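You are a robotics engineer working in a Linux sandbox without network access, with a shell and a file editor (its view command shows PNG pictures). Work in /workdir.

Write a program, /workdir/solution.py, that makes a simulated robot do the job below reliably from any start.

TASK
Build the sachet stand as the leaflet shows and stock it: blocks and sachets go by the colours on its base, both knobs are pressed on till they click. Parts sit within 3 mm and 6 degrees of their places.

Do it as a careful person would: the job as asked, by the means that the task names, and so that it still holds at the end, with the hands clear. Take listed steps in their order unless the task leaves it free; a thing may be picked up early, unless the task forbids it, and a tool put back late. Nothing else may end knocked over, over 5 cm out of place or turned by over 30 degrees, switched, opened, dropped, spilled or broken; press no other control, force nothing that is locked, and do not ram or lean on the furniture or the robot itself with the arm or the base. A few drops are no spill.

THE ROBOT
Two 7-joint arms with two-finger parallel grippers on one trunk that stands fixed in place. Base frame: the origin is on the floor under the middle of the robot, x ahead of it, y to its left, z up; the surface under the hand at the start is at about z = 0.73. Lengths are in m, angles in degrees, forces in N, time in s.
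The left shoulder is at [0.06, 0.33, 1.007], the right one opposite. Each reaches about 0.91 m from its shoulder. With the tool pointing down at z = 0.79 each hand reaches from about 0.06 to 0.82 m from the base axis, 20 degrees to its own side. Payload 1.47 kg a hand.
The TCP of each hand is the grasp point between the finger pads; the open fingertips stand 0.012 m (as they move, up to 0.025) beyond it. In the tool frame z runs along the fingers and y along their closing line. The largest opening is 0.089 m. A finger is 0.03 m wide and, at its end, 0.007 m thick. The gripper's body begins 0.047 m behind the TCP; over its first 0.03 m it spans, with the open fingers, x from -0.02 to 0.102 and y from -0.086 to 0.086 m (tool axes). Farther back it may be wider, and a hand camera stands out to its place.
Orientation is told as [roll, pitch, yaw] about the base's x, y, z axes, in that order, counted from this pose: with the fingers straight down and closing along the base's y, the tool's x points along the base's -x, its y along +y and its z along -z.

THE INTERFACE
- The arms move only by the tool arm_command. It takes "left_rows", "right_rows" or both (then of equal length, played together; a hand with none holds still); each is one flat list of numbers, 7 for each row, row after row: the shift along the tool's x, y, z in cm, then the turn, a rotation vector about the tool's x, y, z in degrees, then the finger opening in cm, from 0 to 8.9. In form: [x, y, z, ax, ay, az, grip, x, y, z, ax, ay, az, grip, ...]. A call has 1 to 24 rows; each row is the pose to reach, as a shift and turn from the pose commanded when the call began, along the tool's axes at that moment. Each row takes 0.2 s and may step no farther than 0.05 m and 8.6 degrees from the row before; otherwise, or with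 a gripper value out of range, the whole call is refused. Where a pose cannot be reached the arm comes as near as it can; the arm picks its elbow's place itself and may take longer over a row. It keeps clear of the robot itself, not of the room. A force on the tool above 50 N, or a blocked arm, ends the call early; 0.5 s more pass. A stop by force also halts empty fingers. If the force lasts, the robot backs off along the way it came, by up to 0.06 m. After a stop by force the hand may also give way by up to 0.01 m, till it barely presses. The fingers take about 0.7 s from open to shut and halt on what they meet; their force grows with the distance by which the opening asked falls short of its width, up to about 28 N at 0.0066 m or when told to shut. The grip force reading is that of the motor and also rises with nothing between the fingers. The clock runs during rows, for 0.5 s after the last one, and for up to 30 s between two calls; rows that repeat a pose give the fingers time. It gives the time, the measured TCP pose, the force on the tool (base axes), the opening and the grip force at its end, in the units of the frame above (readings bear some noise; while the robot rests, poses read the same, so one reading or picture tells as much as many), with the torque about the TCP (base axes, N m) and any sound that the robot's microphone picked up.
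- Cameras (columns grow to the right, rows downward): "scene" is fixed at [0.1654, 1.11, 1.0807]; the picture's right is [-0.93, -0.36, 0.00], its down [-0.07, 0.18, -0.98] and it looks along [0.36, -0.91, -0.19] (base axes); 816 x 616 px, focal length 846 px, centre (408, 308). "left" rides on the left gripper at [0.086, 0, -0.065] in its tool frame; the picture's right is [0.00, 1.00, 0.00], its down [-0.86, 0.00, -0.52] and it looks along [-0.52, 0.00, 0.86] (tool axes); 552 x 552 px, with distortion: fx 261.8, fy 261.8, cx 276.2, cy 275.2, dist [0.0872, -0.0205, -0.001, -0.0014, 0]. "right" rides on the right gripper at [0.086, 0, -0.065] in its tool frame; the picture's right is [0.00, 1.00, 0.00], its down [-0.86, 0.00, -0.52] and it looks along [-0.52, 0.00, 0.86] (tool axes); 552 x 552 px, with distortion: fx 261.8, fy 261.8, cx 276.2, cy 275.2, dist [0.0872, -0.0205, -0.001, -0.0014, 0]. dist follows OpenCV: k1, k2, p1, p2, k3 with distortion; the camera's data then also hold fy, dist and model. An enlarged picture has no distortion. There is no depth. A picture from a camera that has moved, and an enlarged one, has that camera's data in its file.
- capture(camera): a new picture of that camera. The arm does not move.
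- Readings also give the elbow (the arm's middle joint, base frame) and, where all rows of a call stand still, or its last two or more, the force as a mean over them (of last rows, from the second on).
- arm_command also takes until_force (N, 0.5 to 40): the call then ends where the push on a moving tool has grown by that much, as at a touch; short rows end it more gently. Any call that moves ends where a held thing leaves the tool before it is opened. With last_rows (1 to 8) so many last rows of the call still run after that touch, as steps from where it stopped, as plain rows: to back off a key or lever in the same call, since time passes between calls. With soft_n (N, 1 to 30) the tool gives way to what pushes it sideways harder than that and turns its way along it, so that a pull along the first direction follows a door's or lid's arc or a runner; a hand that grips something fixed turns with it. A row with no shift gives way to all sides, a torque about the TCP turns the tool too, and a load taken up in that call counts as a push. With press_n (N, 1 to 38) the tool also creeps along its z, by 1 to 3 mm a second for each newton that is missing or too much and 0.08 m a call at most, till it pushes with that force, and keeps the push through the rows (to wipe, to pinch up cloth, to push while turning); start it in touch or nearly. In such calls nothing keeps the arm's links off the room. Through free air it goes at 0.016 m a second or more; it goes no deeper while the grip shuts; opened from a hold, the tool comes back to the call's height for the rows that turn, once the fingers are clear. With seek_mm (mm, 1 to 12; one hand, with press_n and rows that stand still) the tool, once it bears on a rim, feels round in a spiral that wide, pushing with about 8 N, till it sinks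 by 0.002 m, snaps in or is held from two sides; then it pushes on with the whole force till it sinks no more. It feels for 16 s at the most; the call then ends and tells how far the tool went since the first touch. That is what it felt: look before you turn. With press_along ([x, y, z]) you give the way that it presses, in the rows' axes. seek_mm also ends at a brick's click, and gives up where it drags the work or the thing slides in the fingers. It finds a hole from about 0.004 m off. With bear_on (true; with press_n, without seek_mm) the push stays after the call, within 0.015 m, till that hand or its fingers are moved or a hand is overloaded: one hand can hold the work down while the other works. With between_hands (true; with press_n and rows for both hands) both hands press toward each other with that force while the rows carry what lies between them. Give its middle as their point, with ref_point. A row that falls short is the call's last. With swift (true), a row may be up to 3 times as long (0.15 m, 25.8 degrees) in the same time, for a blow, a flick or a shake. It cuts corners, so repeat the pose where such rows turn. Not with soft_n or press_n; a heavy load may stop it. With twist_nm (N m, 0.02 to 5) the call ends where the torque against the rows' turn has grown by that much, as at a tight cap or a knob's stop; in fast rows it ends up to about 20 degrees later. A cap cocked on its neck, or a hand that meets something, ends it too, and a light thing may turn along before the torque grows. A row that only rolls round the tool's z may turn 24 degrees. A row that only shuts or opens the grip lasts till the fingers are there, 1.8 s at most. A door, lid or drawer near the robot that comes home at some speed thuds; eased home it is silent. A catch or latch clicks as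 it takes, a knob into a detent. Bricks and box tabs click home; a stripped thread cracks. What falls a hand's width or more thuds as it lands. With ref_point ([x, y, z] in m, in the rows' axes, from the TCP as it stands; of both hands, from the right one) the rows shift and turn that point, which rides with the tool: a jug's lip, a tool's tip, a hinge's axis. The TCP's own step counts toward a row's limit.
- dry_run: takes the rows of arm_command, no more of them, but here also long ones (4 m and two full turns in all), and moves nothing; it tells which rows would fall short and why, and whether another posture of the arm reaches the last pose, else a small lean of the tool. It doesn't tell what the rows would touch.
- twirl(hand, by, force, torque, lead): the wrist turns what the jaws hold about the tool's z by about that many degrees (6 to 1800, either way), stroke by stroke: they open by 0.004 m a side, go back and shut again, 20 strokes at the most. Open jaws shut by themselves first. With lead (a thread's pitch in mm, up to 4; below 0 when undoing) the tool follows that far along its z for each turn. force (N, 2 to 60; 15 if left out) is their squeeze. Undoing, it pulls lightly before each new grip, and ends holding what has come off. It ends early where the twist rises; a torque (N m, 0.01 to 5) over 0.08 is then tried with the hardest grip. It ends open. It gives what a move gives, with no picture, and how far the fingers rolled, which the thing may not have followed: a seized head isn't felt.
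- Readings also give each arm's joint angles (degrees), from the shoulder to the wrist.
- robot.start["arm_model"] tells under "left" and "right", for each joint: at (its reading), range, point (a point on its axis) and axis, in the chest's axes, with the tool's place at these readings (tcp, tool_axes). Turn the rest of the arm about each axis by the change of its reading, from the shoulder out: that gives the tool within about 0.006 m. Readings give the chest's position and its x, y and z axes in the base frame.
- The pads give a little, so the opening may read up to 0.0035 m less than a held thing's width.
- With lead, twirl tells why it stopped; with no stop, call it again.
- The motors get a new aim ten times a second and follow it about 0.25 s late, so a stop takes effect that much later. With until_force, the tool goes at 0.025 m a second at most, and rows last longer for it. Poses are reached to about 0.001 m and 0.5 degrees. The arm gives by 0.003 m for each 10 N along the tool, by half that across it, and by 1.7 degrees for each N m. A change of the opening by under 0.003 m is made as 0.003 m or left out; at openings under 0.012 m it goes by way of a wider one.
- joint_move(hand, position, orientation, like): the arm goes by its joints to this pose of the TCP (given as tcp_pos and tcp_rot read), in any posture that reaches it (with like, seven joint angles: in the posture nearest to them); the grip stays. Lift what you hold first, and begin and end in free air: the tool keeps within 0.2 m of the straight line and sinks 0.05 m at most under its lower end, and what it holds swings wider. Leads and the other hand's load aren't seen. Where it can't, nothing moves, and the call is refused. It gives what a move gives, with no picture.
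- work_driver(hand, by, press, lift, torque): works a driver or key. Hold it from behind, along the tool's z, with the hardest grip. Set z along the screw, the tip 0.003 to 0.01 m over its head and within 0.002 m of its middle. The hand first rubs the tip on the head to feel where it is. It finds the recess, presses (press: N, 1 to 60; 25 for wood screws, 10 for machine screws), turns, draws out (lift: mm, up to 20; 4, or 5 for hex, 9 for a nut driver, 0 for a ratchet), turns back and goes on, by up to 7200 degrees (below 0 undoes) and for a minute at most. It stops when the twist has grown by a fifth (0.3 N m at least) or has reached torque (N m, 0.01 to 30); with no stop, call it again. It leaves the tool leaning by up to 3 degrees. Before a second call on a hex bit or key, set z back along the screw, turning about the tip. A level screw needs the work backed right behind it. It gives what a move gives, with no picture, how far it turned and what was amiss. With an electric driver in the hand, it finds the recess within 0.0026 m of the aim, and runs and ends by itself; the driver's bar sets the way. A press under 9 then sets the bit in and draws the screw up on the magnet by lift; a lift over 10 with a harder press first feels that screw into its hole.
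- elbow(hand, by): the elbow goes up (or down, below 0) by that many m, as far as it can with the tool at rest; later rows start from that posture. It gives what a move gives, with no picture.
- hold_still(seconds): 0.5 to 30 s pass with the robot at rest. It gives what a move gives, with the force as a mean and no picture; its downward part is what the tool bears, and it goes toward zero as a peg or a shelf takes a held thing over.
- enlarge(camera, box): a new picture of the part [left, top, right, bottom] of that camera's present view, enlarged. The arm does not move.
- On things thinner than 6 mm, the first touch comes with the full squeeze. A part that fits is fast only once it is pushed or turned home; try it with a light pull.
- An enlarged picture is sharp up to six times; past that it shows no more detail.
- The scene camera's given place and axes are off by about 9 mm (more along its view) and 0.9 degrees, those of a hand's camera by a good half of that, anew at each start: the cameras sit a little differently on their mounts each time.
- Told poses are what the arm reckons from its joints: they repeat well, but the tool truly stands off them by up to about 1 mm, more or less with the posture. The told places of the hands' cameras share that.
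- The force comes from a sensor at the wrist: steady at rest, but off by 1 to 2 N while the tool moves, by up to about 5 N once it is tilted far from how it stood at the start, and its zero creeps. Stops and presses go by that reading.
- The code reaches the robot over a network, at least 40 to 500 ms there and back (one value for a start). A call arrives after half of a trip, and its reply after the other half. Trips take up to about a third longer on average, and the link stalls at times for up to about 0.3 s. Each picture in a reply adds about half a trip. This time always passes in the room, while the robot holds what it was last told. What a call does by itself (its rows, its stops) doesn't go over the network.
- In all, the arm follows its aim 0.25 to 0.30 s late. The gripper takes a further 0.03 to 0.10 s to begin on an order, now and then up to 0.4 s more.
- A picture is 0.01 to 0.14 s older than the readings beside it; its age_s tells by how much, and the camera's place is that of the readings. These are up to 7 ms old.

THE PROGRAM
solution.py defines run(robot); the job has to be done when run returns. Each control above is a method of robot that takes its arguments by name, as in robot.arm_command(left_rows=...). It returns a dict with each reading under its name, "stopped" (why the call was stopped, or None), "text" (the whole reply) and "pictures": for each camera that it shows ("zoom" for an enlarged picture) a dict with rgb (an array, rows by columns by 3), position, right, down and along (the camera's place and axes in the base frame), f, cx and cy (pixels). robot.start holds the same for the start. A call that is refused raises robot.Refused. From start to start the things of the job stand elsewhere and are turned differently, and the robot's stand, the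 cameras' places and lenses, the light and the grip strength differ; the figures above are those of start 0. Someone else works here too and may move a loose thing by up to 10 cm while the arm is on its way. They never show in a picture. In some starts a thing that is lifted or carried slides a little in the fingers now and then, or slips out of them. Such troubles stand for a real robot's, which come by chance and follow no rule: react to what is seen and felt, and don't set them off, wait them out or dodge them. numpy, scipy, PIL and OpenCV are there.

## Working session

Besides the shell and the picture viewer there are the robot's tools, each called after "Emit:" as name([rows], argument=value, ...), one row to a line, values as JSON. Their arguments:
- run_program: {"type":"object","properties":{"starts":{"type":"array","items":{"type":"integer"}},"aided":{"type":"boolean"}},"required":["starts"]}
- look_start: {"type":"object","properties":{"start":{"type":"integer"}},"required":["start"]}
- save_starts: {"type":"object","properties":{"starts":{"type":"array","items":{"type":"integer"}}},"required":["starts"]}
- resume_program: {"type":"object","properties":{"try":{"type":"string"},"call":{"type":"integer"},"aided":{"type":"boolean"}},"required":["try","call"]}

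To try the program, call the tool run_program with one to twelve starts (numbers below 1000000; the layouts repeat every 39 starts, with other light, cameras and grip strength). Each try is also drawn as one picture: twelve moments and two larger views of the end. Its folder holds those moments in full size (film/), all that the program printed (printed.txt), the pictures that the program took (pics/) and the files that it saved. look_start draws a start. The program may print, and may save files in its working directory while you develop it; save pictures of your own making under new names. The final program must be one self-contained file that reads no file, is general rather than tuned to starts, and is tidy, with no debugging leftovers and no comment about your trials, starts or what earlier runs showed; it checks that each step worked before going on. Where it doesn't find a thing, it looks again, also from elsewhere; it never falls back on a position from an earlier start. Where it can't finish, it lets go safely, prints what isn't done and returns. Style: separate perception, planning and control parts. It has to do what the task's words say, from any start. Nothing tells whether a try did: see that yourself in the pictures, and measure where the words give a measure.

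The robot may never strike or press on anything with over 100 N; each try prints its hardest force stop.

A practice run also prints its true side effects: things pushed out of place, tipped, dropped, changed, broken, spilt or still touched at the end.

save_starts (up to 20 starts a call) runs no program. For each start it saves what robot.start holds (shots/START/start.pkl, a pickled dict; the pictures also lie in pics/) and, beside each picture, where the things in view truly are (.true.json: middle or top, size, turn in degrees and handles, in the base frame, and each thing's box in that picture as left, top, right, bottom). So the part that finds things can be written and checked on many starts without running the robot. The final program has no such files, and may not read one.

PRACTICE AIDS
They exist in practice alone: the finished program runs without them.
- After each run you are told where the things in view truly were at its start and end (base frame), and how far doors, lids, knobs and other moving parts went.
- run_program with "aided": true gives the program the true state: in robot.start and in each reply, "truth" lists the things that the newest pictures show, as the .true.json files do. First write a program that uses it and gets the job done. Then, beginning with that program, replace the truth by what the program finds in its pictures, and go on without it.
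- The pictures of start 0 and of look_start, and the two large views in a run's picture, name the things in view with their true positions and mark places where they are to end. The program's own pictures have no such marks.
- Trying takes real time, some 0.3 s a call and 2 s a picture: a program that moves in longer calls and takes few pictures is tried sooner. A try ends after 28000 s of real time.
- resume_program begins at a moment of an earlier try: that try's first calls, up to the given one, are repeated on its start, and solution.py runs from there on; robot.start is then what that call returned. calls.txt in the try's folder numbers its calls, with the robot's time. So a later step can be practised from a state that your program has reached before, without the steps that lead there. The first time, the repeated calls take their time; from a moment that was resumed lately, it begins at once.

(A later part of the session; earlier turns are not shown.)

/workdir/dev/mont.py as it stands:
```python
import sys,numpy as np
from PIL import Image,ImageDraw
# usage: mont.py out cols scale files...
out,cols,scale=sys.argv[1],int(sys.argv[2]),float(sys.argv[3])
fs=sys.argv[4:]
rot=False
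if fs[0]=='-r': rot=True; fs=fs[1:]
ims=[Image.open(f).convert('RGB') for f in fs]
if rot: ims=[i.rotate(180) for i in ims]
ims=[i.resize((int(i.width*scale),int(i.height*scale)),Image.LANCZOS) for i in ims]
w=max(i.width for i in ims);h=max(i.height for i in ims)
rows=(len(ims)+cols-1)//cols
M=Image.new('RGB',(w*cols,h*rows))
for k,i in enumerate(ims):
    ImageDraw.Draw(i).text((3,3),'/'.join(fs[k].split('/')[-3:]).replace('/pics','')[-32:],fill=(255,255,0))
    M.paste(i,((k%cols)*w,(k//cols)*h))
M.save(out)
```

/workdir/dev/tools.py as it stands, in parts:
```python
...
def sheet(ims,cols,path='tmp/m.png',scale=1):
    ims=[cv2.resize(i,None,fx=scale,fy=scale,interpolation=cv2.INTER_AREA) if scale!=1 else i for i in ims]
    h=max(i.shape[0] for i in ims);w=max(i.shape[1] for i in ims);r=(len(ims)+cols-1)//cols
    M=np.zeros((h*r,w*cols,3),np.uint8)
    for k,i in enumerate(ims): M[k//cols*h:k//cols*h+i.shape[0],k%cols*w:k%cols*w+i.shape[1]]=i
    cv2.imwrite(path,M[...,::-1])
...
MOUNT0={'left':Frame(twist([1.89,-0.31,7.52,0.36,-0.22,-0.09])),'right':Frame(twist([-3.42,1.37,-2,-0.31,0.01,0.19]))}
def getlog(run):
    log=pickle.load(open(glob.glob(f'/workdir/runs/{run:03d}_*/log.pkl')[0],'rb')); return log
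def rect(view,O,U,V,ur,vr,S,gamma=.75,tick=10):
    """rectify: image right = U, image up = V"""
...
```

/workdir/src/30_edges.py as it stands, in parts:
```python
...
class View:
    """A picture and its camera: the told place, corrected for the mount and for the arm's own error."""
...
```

View /workdir/start0/pics/000_scene.png

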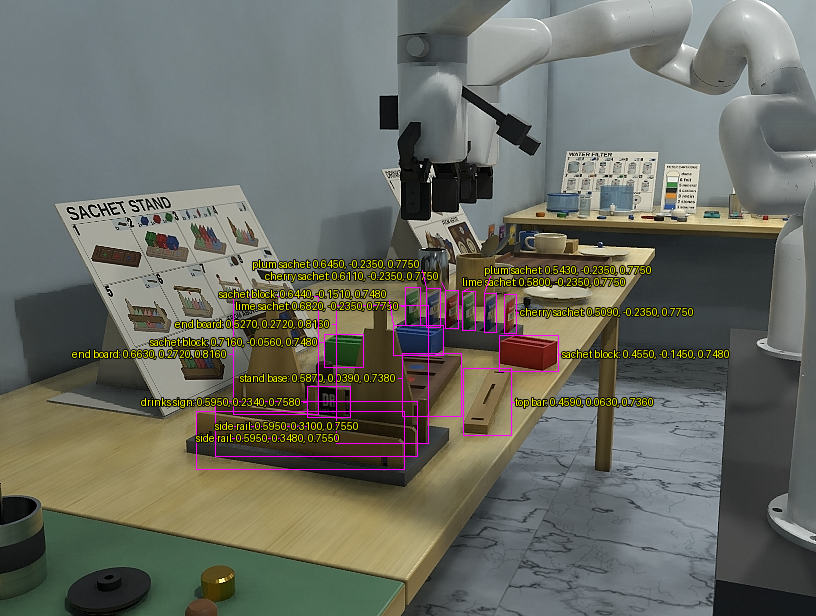

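```bash
cd /workdir; cat show.py; python3 show.py | head -60; cat dev/e5.py dev/t2.py dev/t3.py; ls shots/0 shots/0/pics; cat shots/0/pics/*scene*.true.json | head -c 2500
```

```text
import json,pickle,sys
for s in range(39):
    T={}
    t=json.load(open(f'shots/{s}/pics/000_scene.true.json'))['things']
    d=pickle.load(open(f'shots/{s}/start.pkl','rb'))
    def f(n): return ' '.join('(%.3f,%.3f|%.0f)'%(th['centre'][0],th['centre'][1],th['yaw']) for th in t if n in th['name'])
    print(s,'z',t[0]['foot_top_z'][0],'base',f('base'),'bar',f('bar'),'blk',f('block'))
    print('     end',f('end'),'rail',f('rail'),'sign',f('sign'), 'oth', [th['name'] for th in t if not any(k in th['name'] for k in ('base','bar','block','end','rail','sign','sachet'))], len(t))
0 z 0.73 base (0.587,0.039|-83) bar (0.459,0.063|-82) blk (0.716,-0.056|6) (0.455,-0.145|-12) (0.644,-0.151|-3)
     end (0.527,0.272|0) (0.663,0.272|0) rail (0.595,0.348|0) (0.595,0.310|0) sign (0.595,0.234|0) oth [] 16
1 z 0.73 base (0.668,-0.114|-91) bar (0.537,-0.077|110) blk (0.818,-0.205|83) (0.513,-0.263|-133) (0.651,-0.295|10)
     end (0.577,0.122|0) (0.713,0.122|0) rail (0.645,0.198|0) (0.645,0.160|0) sign (0.645,0.084|0) oth [] 16
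2 z 0.73 base (0.688,-0.098|-96) bar (0.498,-0.097|90) blk (0.749,-0.292|-170) (0.505,-0.288|-158) (0.636,-0.300|-6)
     end (0.577,0.122|0) (0.713,0.122|0) rail (0.645,0.198|0) (0.645,0.160|0) sign (0.645,0.084|0) oth [] 16
3 z 0.73 base (0.496,-0.045|-87) bar (0.379,-0.057|101) blk (0.650,-0.271|83) (0.337,-0.303|62) (0.483,-0.237|163)
     end (0.427,0.172|0) (0.563,0.172|0) rail (0.495,0.248|0) (0.495,0.210|0) sign (0.495,0.134|0) oth [] 16
4 z 0.73 base (0.562,-0.041|-90) bar (0.413,-0.015|-65) blk (0.714,-0.255|-31) (0.418,-0.245|-160) (0.601,-0.230|-17)
     end (0.477,0.172|0) (0.613,0.172|0) rail (0.545,0.248|0) (0.545,0.210|0) sign (0.545,0.134|0) oth [] 16
5 z 0.73 base (0.677,-0.032|-92) bar (0.576,-0.027|-88) blk (0.774,-0.223|103) (0.565,-0.234|-114) (0.665,-0.240|-175)
     end (0.627,0.172|0) (0.763,0.172|0) rail (0.695,0.248|0) (0.695,0.210|0) sign (0.695,0.134|0) oth [] 16
6 z 0.73 base (0.552,0.039|-79) bar (0.417,0.041|-85) blk (0.698,-0.193|-104) (0.382,-0.236|-90) (0.561,-0.147|-174)
     end (0.477,0.272|0) (0.613,0.272|0) rail (0.545,0.348|0) (0.545,0.310|0) sign (0.545,0.234|0) oth [] 16
7 z 0.73 base (0.620,0.050|-90) bar (0.469,0.051|-107) blk (0.707,-0.122|-12) (0.440,-0.144|148) (0.565,-0.139|-33)
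     end (0.527,0.272|0) (0.663,0.272|0) rail (0.595,0.348|0) (0.595,0.310|0) sign (0.595,0.234|0) oth [] 16
8 z 0.73 base (0.543,0.088|-90) bar (0.446,0.023|-91) blk (0.704,-0.107|117) (0.380,-0.062|82) (0.554,-0.087|-8)
     end (0.477,0.322|0) (0.613,0.322|0) rail (0.545,0.398|0) (0.545,0.360|0) sign (0.545,0.284|0) oth [] 16
9 z 0.73 base (0.605,-0.089|-88) bar (0.468,-0.074|-87) blk (0.742,-0.280|107) (0.481,-0.281|-10) (0.646,-0.285|6)
     end (0.527,0.122|0) (0.663,0.122|0) rail (0.595,0.198|0) (0.595,0.160|0) sign (0.595,0.084|0) oth [] 16
10 z 0.73 base (0.670,0.013|-109) bar (0.505,0.023|-99) blk (0.856,-0.156|-79) (0.552,-0.170|-176) (0.757,-0.173|8)
     end (0.577,0.222|0) (0.713,0.222|0) rail (0.645,0.298|0) (0.645,0.260|0) sign (0.645,0.184|0) oth [] 16
11 z 0.73 base (0.626,0.104|-95) bar (0.440,0.102|-91) blk (0.700,-0.086|-85) (0.444,-0.098|63) (0.558,-0.070|0)
     end (0.527,0.322|0) (0.663,0.322|0) rail (0.595,0.398|0) (0.595,0.360|0) sign (0.595,0.284|0) oth [] 16
12 z 0.73 base (0.622,-0.016|-87) bar (0.474,-0.015|112) blk (0.739,-0.182|-111) (0.463,-0.190|13) (0.619,-0.194|172)
     end (0.527,0.222|0) (0.663,0.222|0) rail (0.595,0.298|0) (0.595,0.260|0) sign (0.595,0.184|0) oth [] 16
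13 z 0.73 base (0.703,0.034|-92) bar (0.538,0.061|-77) blk (0.814,-0.104|75) (0.509,-0.139|-93) (0.697,-0.146|-5)
     end (0.577,0.272|0) (0.713,0.272|0) rail (0.645,0.348|0) (0.645,0.310|0) sign (0.645,0.234|0) oth [] 16
14 z 0.73 base (0.546,0.013|-90) bar (0.405,0.015|-77) blk (0.664,-0.111|57) (0.355,-0.156|3) (0.485,-0.180|-134)
     end (0.427,0.222|0) (0.563,0.222|0) rail (0.495,0.298|0) (0.495,0.260|0) sign (0.495,0.184|0) oth [] 16
15 z 0.73 base (0.601,-0.108|-79) bar (0.464,-0.104|102) blk (0.738,-0.340|-106) (0.499,-0.300|13) (0.614,-0.290|-3)
     end (0.527,0.122|0) (0.663,0.122|0) rail (0.595,0.198|0) (0.595,0.160|0) sign (0.595,0.084|0) oth [] 16
16 z 0.73 base (0.554,-0.083|-79) bar (0.387,-0.091|-86) blk (0.721,-0.263|0) (0.393,-0.369|-17) (0.604,-0.277|9)
     end (0.477,0.122|0) (0.613,0.122|0) rail (0.545,0.198|0) (0.545,0.160|0) sign (0.545,0.084|0) oth [] 16
17 z 0.73 base (0.560,-0.047|-87) bar (0.406,-0.027|81) blk (0.732,-0.272|178) (0.416,-0.215|-77) (0.530,-0.239|123)
     end (0.477,0.172|0) (0.613,0.172|0) rail (0.545,0.248|0) (0.545,0.210|0) sign (0.545,0.134|0) oth [] 16
18 z 0.73 base (0.571,0.048|-87) bar (0.437,0.129|86) blk (0.757,-0.162|175) (0.464,-0.148|-156) (0.584,-0.136|-20)
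     end (0.527,0.272|0) (0.663,0.272|0) rail (0.595,0.348|0) (0.595,0.310|0) sign (0.595,0.234|0) oth [] 16
19 z 0.73 base (0.631,-0.042|-89) bar (0.485,-0.033|-82) blk (0.743,-0.242|-107) (0.496,-0.214|-8) (0.593,-0.247|7)
     end (0.527,0.172|0) (0.663,0.172|0) rail (0.595,0.248|0) (0.595,0.210|0) sign (0.595,0.134|0) oth [] 16
20 z 0.73 base (0.495,0.041|-99) bar (0.355,0.074|-88) blk (0.650,-0.152|119) (0.351,-0.159|-108) (0.450,-0.147|-10)
     end (0.427,0.272|0) (0.563,0.272|0) rail (0.495,0.348|0) (0.495,0.310|0) sign (0.495,0.234|0) oth [] 16
21 z 0.73 base (0.672,-0.030|-96) bar (0.543,-0.013|101) blk (0.812,-0.206|97) (0.513,-0.220|-160) (0.631,-0.218|-18)
     end (0.577,0.172|0) (0.713,0.172|0) rail (0.645,0.248|0) (0.645,0.210|0) sign (0.645,0.134|0) oth [] 16
22 z 0.73 base (0.549,-0.036|-91) bar (0.401,-0.050|105) blk (0.694,-0.270|120) (0.444,-0.244|2) (0.577,-0.239|8)
     end (0.477,0.172|0) (0.613,0.172|0) rail (0.545,0.248|0) (0.545,0.210|0) sign (0.545,0.134|0) oth [] 16
23 z 0.73 base (0.606,0.049|-98) bar (0.449,0.046|-87) blk (0.767,-0.142|-13) (0.462,-0.138|87) (0.652,-0.140|10)
     end (0.527,0.272|0) (0.663,0.272|0) rail (0.595,0.348|0) (0.595,0.310|0) sign (0.595,0.234|0) oth [] 16
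24 z 0.73 base (0.551,0.100|-96) bar (0.428,0.094|-100) blk (0.715,-0.169|-113) (0.436,-0.091|97) (0.615,-0.094|74)
     end (0.477,0.322|0) (0.613,0.322|0) rail (0.545,0.398|0) (0.545,0.360|0) sign (0.545,0.284|0) oth [] 16
25 z 0.73 base (0.556,-0.032|-95) bar (0.411,-0.048|-90) blk (0.715,-0.235|172) (0.420,-0.218|-5) (0.545,-0.222|-28)
     end (0.477,0.172|0) (0.613,0.172|0) rail (0.545,0.248|0) (0.545,0.210|0) sign (0.545,0.134|0) oth [] 16
26 z 0.73 base (0.654,0.043|-100) bar (0.535,0.050|-90) blk (0.814,-0.162|-75) (0.491,-0.145|-69) (0.663,-0.139|2)
     end (0.577,0.272|0) (0.713,0.272|0) rail (0.645,0.348|0) (0.645,0.310|0) sign (0.645,0.234|0) oth [] 16
27 z 0.73 base (0.679,0.072|-89) bar (0.549,0.073|-97) blk (0.771,-0.139|-4) (0.523,-0.115|121) (0.658,-0.147|11)
     end (0.577,0.272|0) (0.713,0.272|0) rail (0.645,0.348|0) (0.645,0.310|0) sign (0.645,0.234|0) oth [] 16
28 z 0.73 base (0.659,0.003|-97) bar (0.534,-0.001|-92) blk (0.800,-0.223|-91) (0.484,-0.242|-66) (0.589,-0.185|-14)
     end (0.577,0.222|0) (0.713,0.222|0) rail (0.645,0.298|0) (0.645,0.260|0) sign (0.645,0.184|0) oth [] 16
29 z 0.73 base (0.570,-0.050|-90) bar (0.381,-0.079|-99) blk (0.716,-0.178|73) (0.467,-0.121|103) (0.556,-0.233|-144)
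     end (0.477,0.172|0) (0.613,0.172|0) rail (0.545,0.248|0) (0.545,0.210|0) sign (0.545,0.134|0) oth [] 16
def run(robot):
  try:
    L=Hand(robot,'left');R=Hand(robot,'right')
    sw(R,tool_pose((450,-400,1020),180))
    # rack views
    rack=box(455,735,210,375,730,900)
    for yaw,pitch,d,off in ((180,15,330,0),(90,-10,380,0),(270,-10,380,0),(20,-10,380,0)):
        sw(L,aimat((595,290,790),d,yaw,pitch,off)); shot(L,'rack',rack); shot(L,'racka',box(455,600,210,375,730,780)); shot(L,'rackb',box(590,735,210,375,730,780))
    sw(L,tool_pose((500,100,1050),180))
    srack=box(485,705,-280,-190,730,820)
    for yaw,pitch,d,off in ((180,15,280,0),(90,-10,300,0),(270,-10,300,0),(-20,-10,300,0)):
        sw(R,aimat((595,-235,780),d,yaw,pitch,off)); shot(R,'srack',srack); shot(R,'sracka',box(485,570,-280,-190,730,820)); shot(R,'block',box(410,500,-190,-100,730,770)); shot(R,'blue',box(600,690,-190,-110,730,770))
    S=np.array([500,100,1000.])
    sw(R,aimat(S,280,90,-45,14))
    for yaw in (180,90):
        L.go(tool_pose(S-[0,0,30],yaw))
        for g in (88.8,50,20,6):
            L.grip(g); st(L); shot(R,f'grip{yaw}_{g}',box(400,600,100,100,940,1120),other=L.measured,w=L.width)
    def show(name,P,g,lift,hw,up,down,yaw0=180):
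        L.opening=g; L.go(tool_pose((P[0],P[1],1000),yaw0)); L.go(tool_pose(P,yaw0),step=20); st(L,'at')
        L.grip(0); st(L,'shut'); L.go(tool_pose((P[0],P[1],1060),yaw0),step=20); st(L,'lifted')
        for yaw in (180,130,90):
            L.go(tool_pose(S+[0,0,lift],yaw),rest=2); c=S+[0,0,lift]
            shot(R,f'{name}{yaw}',c+box(-hw,hw,-10,10,-down,up),other=L.measured)
            if yaw==180:
                shot(L,f'{name}own')
                for k,(sx,sz) in enumerate(((-1,-1),(1,-1),(0,1))):
                    shot(R,f'{name}det{k}',c+[sx*(hw-28),0,(-down+28) if sz<0 else up-25]+box(-30,30,0,0,-30,30),other=L.measured)
        L.go(tool_pose((P[0],P[1],1060),yaw0)); L.go(tool_pose(np.array(P)+[0,0,30],yaw0)); L.move(tool_pose(P,yaw0),step=4,until_force=6); st(L,'back'); L.grip(g); L.go(tool_pose((P[0],P[1],1000),yaw0))
    show('board',(527,272,875),30,60,60,25,145)
    show('sign',(595,234,787),20,10,50,10,55)
    show('rail',(595,348,783),24,10,130,10,50)
  finally: save()
from tools import *
log=pickle.load(open(sys.argv[1]+'/log.pkl','rb'))
cols,scale=int(sys.argv[2]),float(sys.argv[3])
ims=[]
for k in sys.argv[4:]:
    k,_,n=k.partition(':'); es=[e for e in log if e['tag']==k]
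    for e in (es if n=='' else [es[int(n)]]): ims.append(np.ascontiguousarray((255*(e['pic']['rgb']/255.)**.8).astype(np.uint8)[::-1,::-1]))
sheet(ims,cols,scale=scale)
from tools import *
d=pickle.load(open('shots/0/start.pkl','rb'))
chest=shift(0,0,1007)
A={h:Arm(d['arm_model'][h],chest) for h in('left','right')}
def follow(arm,q,T1,W=np.ones(7),n=20):
    q=np.array(q,float);T0=arm.forward(q)[0]
    for s in np.linspace(0,1,n+1)[1:]:
        G=blend(T0,T1,s)
        for _ in range(5):
            T,J=arm.forward(q); e=np.r_[G[:3,3]-T[:3,3],Rotation.from_matrix(G[:3,:3]@T[:3,:3].T).as_rotvec(degrees=True)]
            J=J*W; q+=W*(J.T@np.linalg.solve(J@J.T+1e-4*np.eye(6),e))
    return q
print(follow(A['left'],d['left_joint angles'],tool_pose((587,39,978.8))),[168.4,-39.8,-119.3,78.5,-34.4,81.1,-131.6])
print(follow(A['left'],d['left_joint angles'],tool_pose((560,130,1000),0,-45)),[77.0, -11.4, -51.8, 133.0, -69.4, 26.3, -100.4])
print(follow(A['left'],[-93.6,36.7,123.3,117.9,-30,84.9,-141.5],tool_pose((450,0,1050))),[-77.1,-16.3,107.9,95.6,15.7,79.7,-151.4])
q=follow(A['right'],d['right_joint angles'],tool_pose((450,-450,1020)));print(q,follow(A['right'],q,tool_pose((587,39,978.8))),[4.4, 48.4, 57.7, 62.2, -39.3, 87.5, -127.2])
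for h in A:
    for q in ([0,0,0,90,0,90,0],[0,30,0,90,0,90,0],[20,30,0,90,0,90,0],[0,30,20,90,0,90,0],[0,30,0,90,20,90,0],[0,30,0,90,0,70,0],[0,30,0,90,0,90,30]):
        T=A[h].forward(np.array(q,float))[0]; print(h,q,T[:3,3],Rotation.from_matrix((T@TOOL_DOWN)[:3,:3]).as_euler('xyz',degrees=True))
a=A['left']
for j4 in(-3,0,5,10,15,20,30,40):
    q=a.zero.copy();q[3]=j4
    R=Rotation.from_rotvec(a.axes[3]*(j4-a.zero[3]),degrees=True).as_matrix(); print(j4,np.linalg.norm(R@(a.points[5]-a.points[3])+a.points[3]-a.points[0]).round(1),end='; ')
log=pickle.load(open('runs/005_start0/log.pkl','rb'))
for e in log[::2]:
    h=e['hand'];r=e['read'];T=A[h].forward(np.array(r[h+'_joint angles']))[0];print(h,T[:3,3]-np.array(r[h+'_tcp_pos'])*1000,end=' ')
shots/0:
pics
start.pkl

shots/0/pics:
000_left.json
000_left.png
000_left.true.json
000_right.json
000_right.png
000_right.true.json
000_scene.json
000_scene.png
000_scene.true.json
{"time_s": 0.0, "things": [{"name": "stand base", "centre": [0.587, 0.039, 0.738], "size": [0.25, 0.112, 0.016], "yaw": -83.0, "tilt": 0, "foot_top_z": [0.73, 0.746], "box": [402, 353, 461, 416]}, {"name": "end board", "centre": [0.527, 0.272, 0.816], "size": [0.11, 0.006, 0.162], "yaw": 0.0, "tilt": 0, "foot_top_z": [0.735, 0.897], "box": [336, 305, 428, 443]}, {"name": "side rail", "centre": [0.595, 0.348, 0.755], "size": [0.25, 0.006, 0.04], "yaw": 0.0, "tilt": 0, "foot_top_z": [0.735, 0.775], "box": [196, 411, 404, 469]}, {"name": "end board", "centre": [0.663, 0.272, 0.816], "size": [0.11, 0.006, 0.162], "yaw": 0.0, "tilt": 0, "foot_top_z": [0.735, 0.897], "box": [233, 296, 318, 414]}, {"name": "side rail", "centre": [0.595, 0.31, 0.755], "size": [0.25, 0.006, 0.04], "yaw": 0.0, "tilt": 0, "foot_top_z": [0.735, 0.775], "box": [215, 401, 417, 456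]}, {"name": "top bar", "centre": [0.459, 0.063, 0.736], "size": [0.25, 0.03, 0.012], "yaw": -82.0, "tilt": 0, "foot_top_z": [0.73, 0.742], "box": [463, 368, 511, 435]}, {"name": "drinks sign", "centre": [0.595, 0.234, 0.758], "size": [0.09, 0.004, 0.047], "yaw": 0.0, "tilt": 0, "foot_top_z": [0.735, 0.782], "box": [307, 386, 350, 417]}, {"name": "sachet block", "centre": [0.716, -0.056, 0.748], "size": [0.074, 0.052, 0.036], "yaw": 6.0, "tilt": 0, "foot_top_z": [0.73, 0.766], "box": [324, 334, 363, 367]}, {"name": "lime sachet", "centre": [0.58, -0.235, 0.775], "size": [0.065, 0.009, 0.082], "yaw": -90.0, "tilt": 2, "foot_top_z": [0.734, 0.816], "box": [462, 291, 475, 330]}, {"name": "lime sachet", "centre": [0.682, -0.235, 0.775], "size": [0.065, 0.009, 0.082], "yaw": -90.0, "tilt": 2, "foot_top_z": [0.734, 0.816], "box": [405, 287, 420, 325]}, {"name": "sachet block", "centre": [0.455, -0.145, 0.748], "size": [0.074, 0.052, 0.036], "yaw": -12.0, "tilt": 0, "foot_top_z": [0.73, 0.766], "box": [499, 335, 558, 371]}, {"name": "cherry sachet", "centre": [0.509, -0.235, 0.775], "size": [0.065, 0.009, 0.082], "yaw": -90.0, "tilt": 2, "foot_top_z": [0.734, 0.816], "box": [504, 294, 516, 333]}, {"name": "cherry sachet", "centre": [0.611, -0.235, 0.775], "size": [0.065, 0.009, 0.082], "yaw": -90.0, "tilt": 2, "foot_top_z": [0.734, 0.816], "box": [445, 290, 458, 328]}, {"name": "sachet block", "centre": [0.644, -0.151, 0.748], "size": [0.074, 0.052, 0.036], "yaw": -3.0, "tilt": 0, "foot_top_z": [0.73, 0.766], "box": [393, 325, 443, 355]}, {"name": "plum sachet", "centre": [0.543, -0.235, 0.775], "size": [0.065, 0.009,Exception ignored on flushing sys.stdout:
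BrokenPipeError: [Errno 32] Broken pipe
```

```bash
cd /workdir; ls runs/00*/ | head -120; ls tmp; cat dev/e1.py dev/e2.py dev/e3.py dev/e4.py | head -90
```

```text
runs/003_start0/:
calls.txt
film
film.png
pics
printed.txt
solution.py

runs/004_start0/:
calls.txt
film
film.png
pics
printed.txt
solution.py

runs/005_start0/:
calls.txt
film
film.png
log.pkl
pics
printed.txt
solution.py

runs/006_start0/:
calls.txt
film
film.png
log.pkl
pics
printed.txt
solution.py

runs/007_start0/:
calls.txt
film
film.png
log.pkl
pics
printed.txt
solution.py

runs/008_start0/:
calls.txt
film
film.png
log.pkl
pics
printed.txt
solution.py
m.png
m2.png
def run(robot):
    print(os.getcwd(), os.listdir('.'))
    L=Arm(robot,'left')
    r=L.go([0.56,0.13,1.0],[0,-45,0])
    print(r['text']); print(r.keys())
    t=time.time(); r=robot.capture(camera='left'); print(time.time()-t, r['text'], r.keys())
    robot.enlarge(camera='left',box=[100,0,450,350])
    for x in (110,220,330):
        for y in (60,160,260):
            robot.enlarge(camera='left',box=[x,y,x+120,y+120])
def run(robot):
    L=Arm(robot,'left');Rr=Arm(robot,'right')
    Rr.go([0.45,-0.45,1.02])
    B=np.array([0.587,0.039,0.746])
    corners=B+np.array([[.07,.135,0],[.07,-.135,0],[-.07,.135,0],[-.07,-.135,0]])
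    for A in (L,Rr):
        for rpy,d,off in [([0,0,0],.31,15),([0,0,45],.31,15),([0,0,90] if A is L else [0,0,-90],.31,15),([0,0,-45],.31,15),([0,0,-90] if A is L else [0,0,90],.31,15),([0,-20,0],.35,15),([15,0,0],.32,20),([-15,0,0],.32,20),([0,15,0],.29,20)]:
            p=aim(B,d,rpy,off); 
            A.go(p,rpy,hold=2)
            print(A.last['text'].split('\n')[7 if A is L else 15], [l for l in A.last['text'].split('\n') if 'allow' in l])
            shot(robot,A,'base'); shot(robot,A,'basez',corners)
        if A is L:
            A.go([0.45,0.35,1.05],[0,0,0])
    save()
def brief(r,h): return {k:v for k,v in r.items() if not k.startswith(('left_','right_','chest','text','pictures')) or k==h+'_joint angles'}
def run(robot):
    L=Arm(robot,'left');Rr=Arm(robot,'right')
    r=robot.dry_run(left_rows=[0,0,0,0,0,0,8, -10,-20,10,0,0,0,8, -40,-20,10,0,0,0,8, -10,0,0,0,0,60,8]); print(r)
    r=robot.dry_run(left_rows=[0,0,5,0,0,0,8]); print(r)
    q=robot.start['left_joint angles']; like=[q[0]-180,-q[1],q[2]+180]+q[3:]
    r=robot.joint_move(hand='left',position=[0.45,0.25,1.05],orientation=[0,0,0],like=like); print(brief(r,'left'),r['time'],r['left_tcp_pos'],r['left_tcp_rot'])
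    L.last=r;L.sync()
    L.go([0.45,0.0,1.05]); print(L.last['left_joint angles'])
    for i in range(3):
        r=robot.hold_still(seconds=0.5); print(r['left_tcp_pos'],r['left_tcp_rot'],r['left_wrist_force'],r['left_wrist_torque'])
    for d in (0.0003,0.0003,0.0003,-0.0003,-0.0003,0.001):
        L.go(L.p+[d,d,d])
    L.go([0.45,0.0,1.05],[0,0,-100]); print(brief(L.last,'left')); L.sync()
    # gripper seen by the other hand
    L.go([0.45,0.0,1.0],[0,0,0])
    for yaw in (0,90):
        L.go([0.45,0.0,1.0],[0,0,yaw])
        rpy=[0,-59,90]
        Rr.go(aim([0.45,0,1.04],.30,rpy,0),rpy,hold=2)
        for g in (8.9,5.2,2.0,0):
            L.go(grip=g,hold=6); Rr.last=L.last
            shot(robot,Rr,f'grip{yaw}_{g}',box=[160,160,392,392]); shot(robot,L,f'own{yaw}_{g}')
    save()
def run(robot):
    L=Arm(robot,'left');Rr=Arm(robot,'right')
    Rr.go([0.45,-0.45,1.02])
    r=robot.joint_move(hand='left',position=[0.55,0.06,0.98],orientation=[0,0,0],like=[30,10,0,100,0,80,-150]); L.last=r;L.sync(); L.p=np.array([0.55,0.06,0.98]);L.R=rpy2R([0,0,0])
    B=np.array([0.587,0.039,0.746])
    corners=B+np.array([[.07,.135,0],[.07,-.135,0],[-.07,.135,0],[-.07,-.135,0]])
    def s(tag):
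        shot(robot,L,tag,corners); LOG[-1]['cmd']=L.p.copy()
    s('start')
    for i in range(2): L.go(); s('zero')
    for i in range(2): L.last=robot.hold_still(seconds=1); s('still')
    for i in range(6): L.go(L.p+[0.0003,0,0]); s('x+.3')
    for i in range(6): L.go(L.p+[0,-0.0003,0],hold=3); s('y-.3h')
    for i in range(3):
        L.go(L.p+[0,0,-0.03],step=0.005); s('down')
        L.go(L.p+[0,0,0.03],step=0.03); s('up')
    for i in range(3):
        L.go(L.p+[0,0,-0.03],step=0.005,until_force=5); s('downF')
        L.go(L.p+[0,0,0.03],step=0.03,hold=3); s('uph')
    for i in range(8): L.go(L.p+[0,0,-0.002],step=0.001); s('z-2')
    save()
```

```bash
cd /workdir; ls runs/003_start0/pics/*.png | head -20; python3 dev/mont.py tmp/m.png 3 0.9 $(ls runs/003_start0/pics/*zoom*.png | tail -9); cat runs/008_start0/printed.txt | tail -30 | cut -c1-260
```

```text
runs/003_start0/pics/000_left.png
runs/003_start0/pics/000_right.png
runs/003_start0/pics/000_scene.png
runs/003_start0/pics/001_zoom.png
runs/003_start0/pics/002_zoom.png
runs/003_start0/pics/003_zoom.png
runs/003_start0/pics/004_zoom.png
runs/003_start0/pics/005_zoom.png
runs/003_start0/pics/006_zoom.png
runs/003_start0/pics/007_zoom.png
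runs/003_start0/pics/008_zoom.png
runs/003_start0/pics/009_zoom.png
runs/003_start0/pics/010_zoom.png
runs/003_start0/pics/011_zoom.png
runs/003_start0/pics/012_zoom.png
runs/003_start0/pics/013_zoom.png
left swing [ 620.  290. 1022.] [  5.   5.  -0. 107.  -1.  54.   5.] [  5.4   5.   -0.9 106.4  -1.5  53.6   5.3]
left swing [ 595.  136. 1027.] [ 25.  22.  -1.  78.  -9.  84. -65.] [ 24.3  22.1  -0.7  78.   -9.   84.1 -65.2]
left swing [ 595.  444. 1027.] [-17.  16.   1.  87.   9.  80.  72.] [-16.5  15.7   0.5  87.1   9.6  80.   72. ]
left swing [ 450.  237. 1027.] [  17.  -21.   -0.  130.   -7.   63. -141.] [  17.6  -21.4   -1.1  130.4   -7.1   63.1 -140.8]
left swing [ 500.  100. 1050.] [28.  3.  0. 99. -0. 77. 28.] [20.1  3.3  7.8 99.4 -0.6 77.2 28.2]
right swing [ 606. -235.  964.] [ 11.   6.  -1. 115.  -4.  44.  13.] [ 12.    6.4  -1.2 114.5  -4.1  44.7  13.4]
right swing [ 595. -336.  957.] [ -6.  13.   2. 102.  11.  66.  81.] [ -3.5  13.5  -1.3 102.1  11.5  65.8  80.4]
right swing [ 595. -134.  957.] [ 25.  23.  -2.  88.  -9.  73. -64.] [ 24.   22.9  -0.4  88.2  -9.3  73.1 -63.5]
right swing [ 500. -200.  957.] [  20.   -7.   -1.  128.   -8.   51. -136.] [  16.2   -6.9    2.7  128.6   -7.6   50.5 -136.7]
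right swing [ 500.  -41. 1146.] [ 14.  -4.   3. 105.  46.  71.  94.] [  8.7  -4.3   7.7 104.9  46.6  71.2  93.8]
 left 43.6 [499.8 100.2 970.3] [-1.000e-01  1.000e-01 -1.799e+02] F [-0.2  0.4  0.3] T [-0.07 -0.03 -0.01] w 88.8 0.0 None {}
 left 45.2 [499.8 100.2 970.3] [-1.000e-01  1.000e-01 -1.799e+02] F [-0.1  0.4  0.3] T [-0.06 -0.01  0.  ] w 50.0 0.1 None {}
 left 46.8 [499.8 100.2 970.3] [-1.000e-01  1.000e-01 -1.799e+02] F [-0.1  0.5  0.1] T [-0.07 -0.01  0.  ] w 20.0 0.2 None {}
 left 48.1 [499.8 100.2 970.3] [-1.000e-01  1.000e-01 -1.799e+02] F [-0.2  0.3  0.3] T [-0.05 -0.03 -0.01] w 6.0 0.0 None {}
 left 53.0 [499.6 100.2 970.2] [-0.2  0.2 90.2] F [-0.2  0.4  0.3] T [-0.07 -0.03  0.  ] w 88.8 0.1 None {}
 left 54.5 [499.6 100.2 970.3] [-0.2  0.2 90.2] F [-0.2  0.5  0.2] T [-0.08 -0.02  0.  ] w 49.6 0.0 None {}
 left 56.2 [499.6 100.2 970.2] [-0.2  0.2 90.2] F [-0.3  0.5  0.3] T [-0.08 -0.04  0.  ] w 19.6 0.2 None {}
 left 57.6 [499.6 100.2 970.2] [-0.2  0.2 90.2] F [-0.1  0.5  0.2] T [-0.07 -0.01  0.  ] w 5.6 0.0 None {}
at left 62.8 [527.2 271.8 874.8] [  -0.3    0.  -179.8] F [-0.1  0.2  0.1] T [-0.04 -0.01 -0.01] w 29.6 0.0 None {}
shut left 64.2 [526.9 271.9 874.6] [  -0.2    0.  -179.8] F [-0.2  0.2  0.3] T [-0.05 -0.04 -0.01] w 6.0 27.0 None {}
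lifted left 66.9 [ 526.6  272.3 1059.2] [-3.000e-01 -1.000e-01 -1.799e+02] F [-0.3  0.6 -0.8] T [-0.08 -0.04  0.  ] w 6.0 27.4 None {}
back left 81.7 [527.1 272.2 875. ] [ 0.000e+00 -1.000e-01  1.799e+02] F [-0.2  0.4 -0.5] T [-0.06 -0.02  0.  ] w 6.0 26.9 None {}
at left 88.6 [594.8 234.2 787. ] [  0.    0.  179.9] F [-0.5  0.3  0. ] T [-0.05 -0.08  0.  ] w 20.0 0.0 None {}
shut left 89.8 [594.7 234.2 787. ] [  0.    0.  179.9] F [-0.5  0.2  0.2] T [-0.05 -0.08 -0.01] w 4.0 25.7 None {}
lifted left 93.4 [ 594.4  233.7 1060.2] [  0.    0.  179.9] F [-0.3  0.5  0.1] T [-0.06 -0.05  0.  ] w 4.0 26.1 None {}
back left 108.4 [595.1 234.  787.1] [1.000e-01 0.000e+00 1.799e+02] F [-0.5  0.2  0.1] T [-0.02 -0.08 -0.01] w 4.0 25.6 None {}
at left 117.5 [594.7 348.1 783.7] [1.000e-01 1.000e-01 1.799e+02] F [-0.4  0.2  0.4] T [-0.03 -0.06 -0.01] w 24.0 0.1 None {}
shut left 118.9 [594.6 348.1 783.6] [1.000e-01 1.000e-01 1.799e+02] F [-0.3  0.3  0.2] T [-0.04 -0.04 -0.01] w 6.0 27.1 None {}
lifted left 122.3 [ 594.7  348.2 1059.2] [1.000e-01 0.000e+00 1.798e+02] F [-0.1  0.2 -0.7] T [-0.03 -0.02  0.  ] w 6.0 27.3 None {}
back left 139.1 [594.8 347.5 783.5] [  0.    0.2 179.8] F [-0.1  0.5  1.3] T [-0.04 -0.28  0.01] w 6.0 27.2 None {}
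```

View /workdir/tmp/m.png

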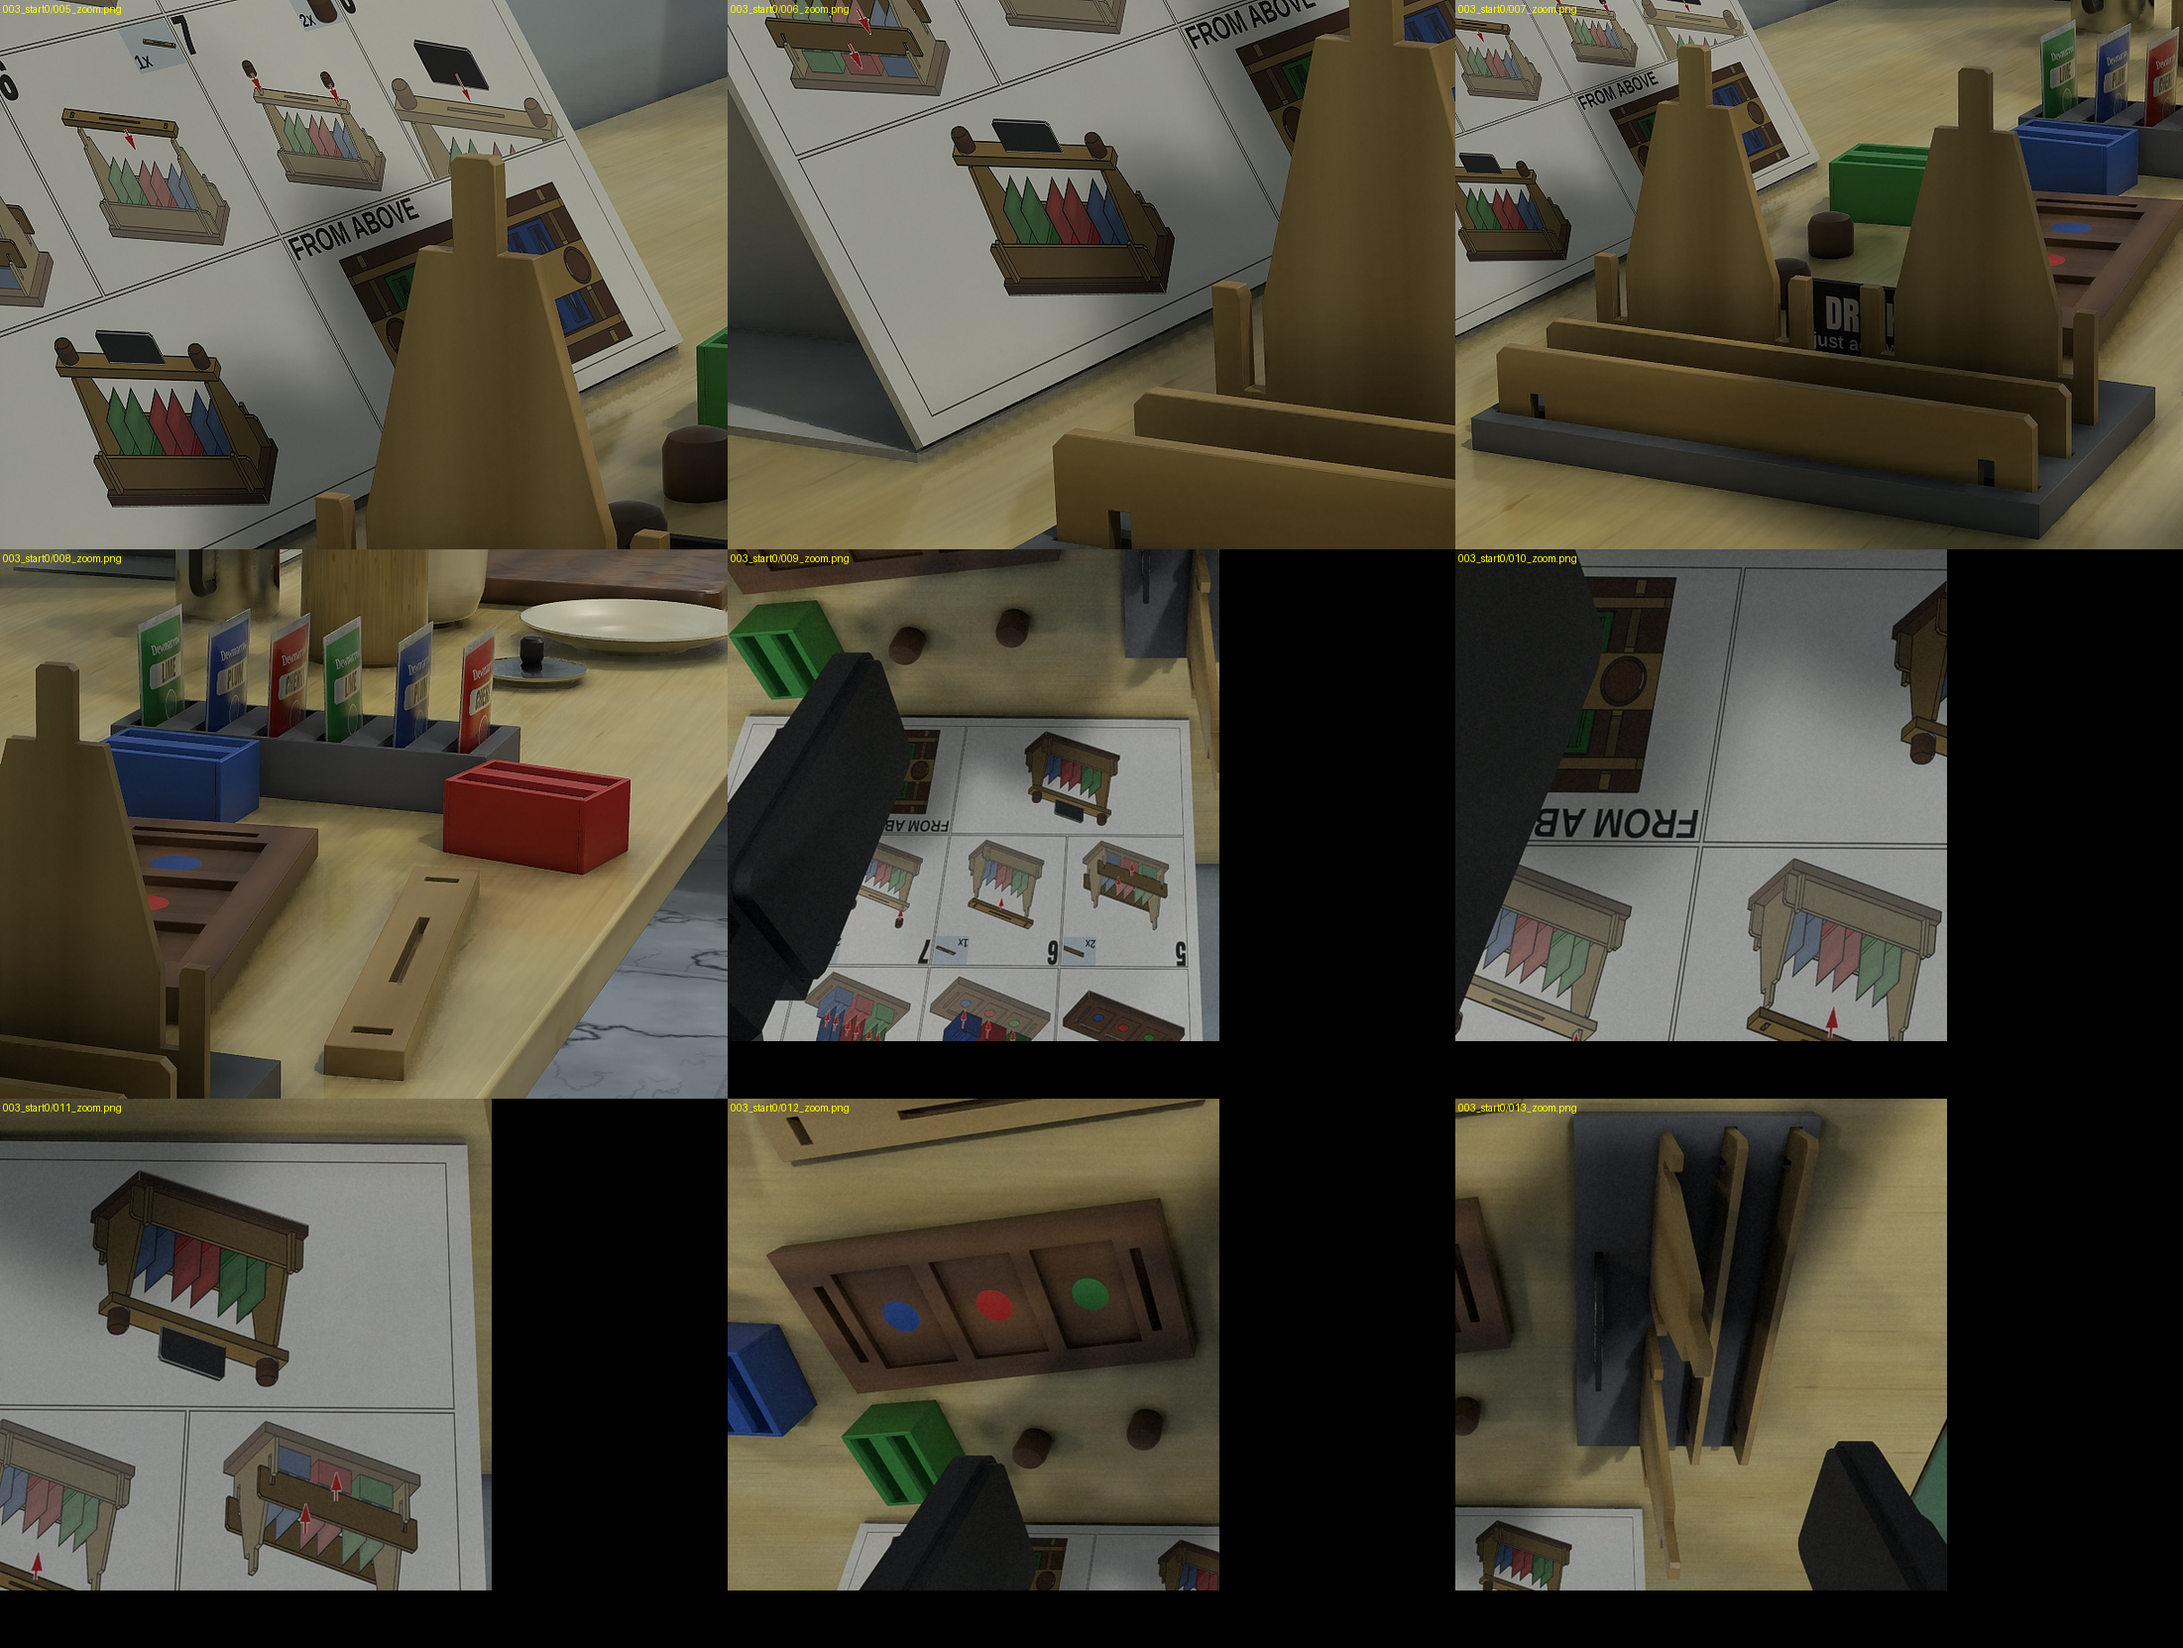

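```bash
cd /workdir; cat > dev/t7.py <<'E'
from tools import *
log5=getlog(5)
def V(e,play=(0,)*6): return View(e['pic'],MOUNT0[e['hand']],play=play)
es=[e for e in log5 if e['tag']=='base']
ims=[rect(V(e),(0,0,754),(1,0,0),(0,1,0),(620,800),(-100,200),2.5,tick=20) for e in es[:6]]
sheet(ims,6,scale=.8)
E
PYTHONPATH=dev python3 dev/t7.py
```

```text
Traceback (most recent call last):
  File "/workdir/dev/t7.py", line 1, in <module>
    from tools import *
  File "/workdir/dev/tools.py", line 5, in <module>
    exec(compile(load(os.environ.get('UPTO','99')),'src','exec'),globals())
    ~~~~^^^^^^^^^^^^^^^^^^^^^^^^^^^^^^^^^^^^^^^^^^^^^^^^^^^^^^^^^^^^^^^^^^^
  File "src", line 3, in <module>
ModuleNotFoundError: No module named 'cv2'
```

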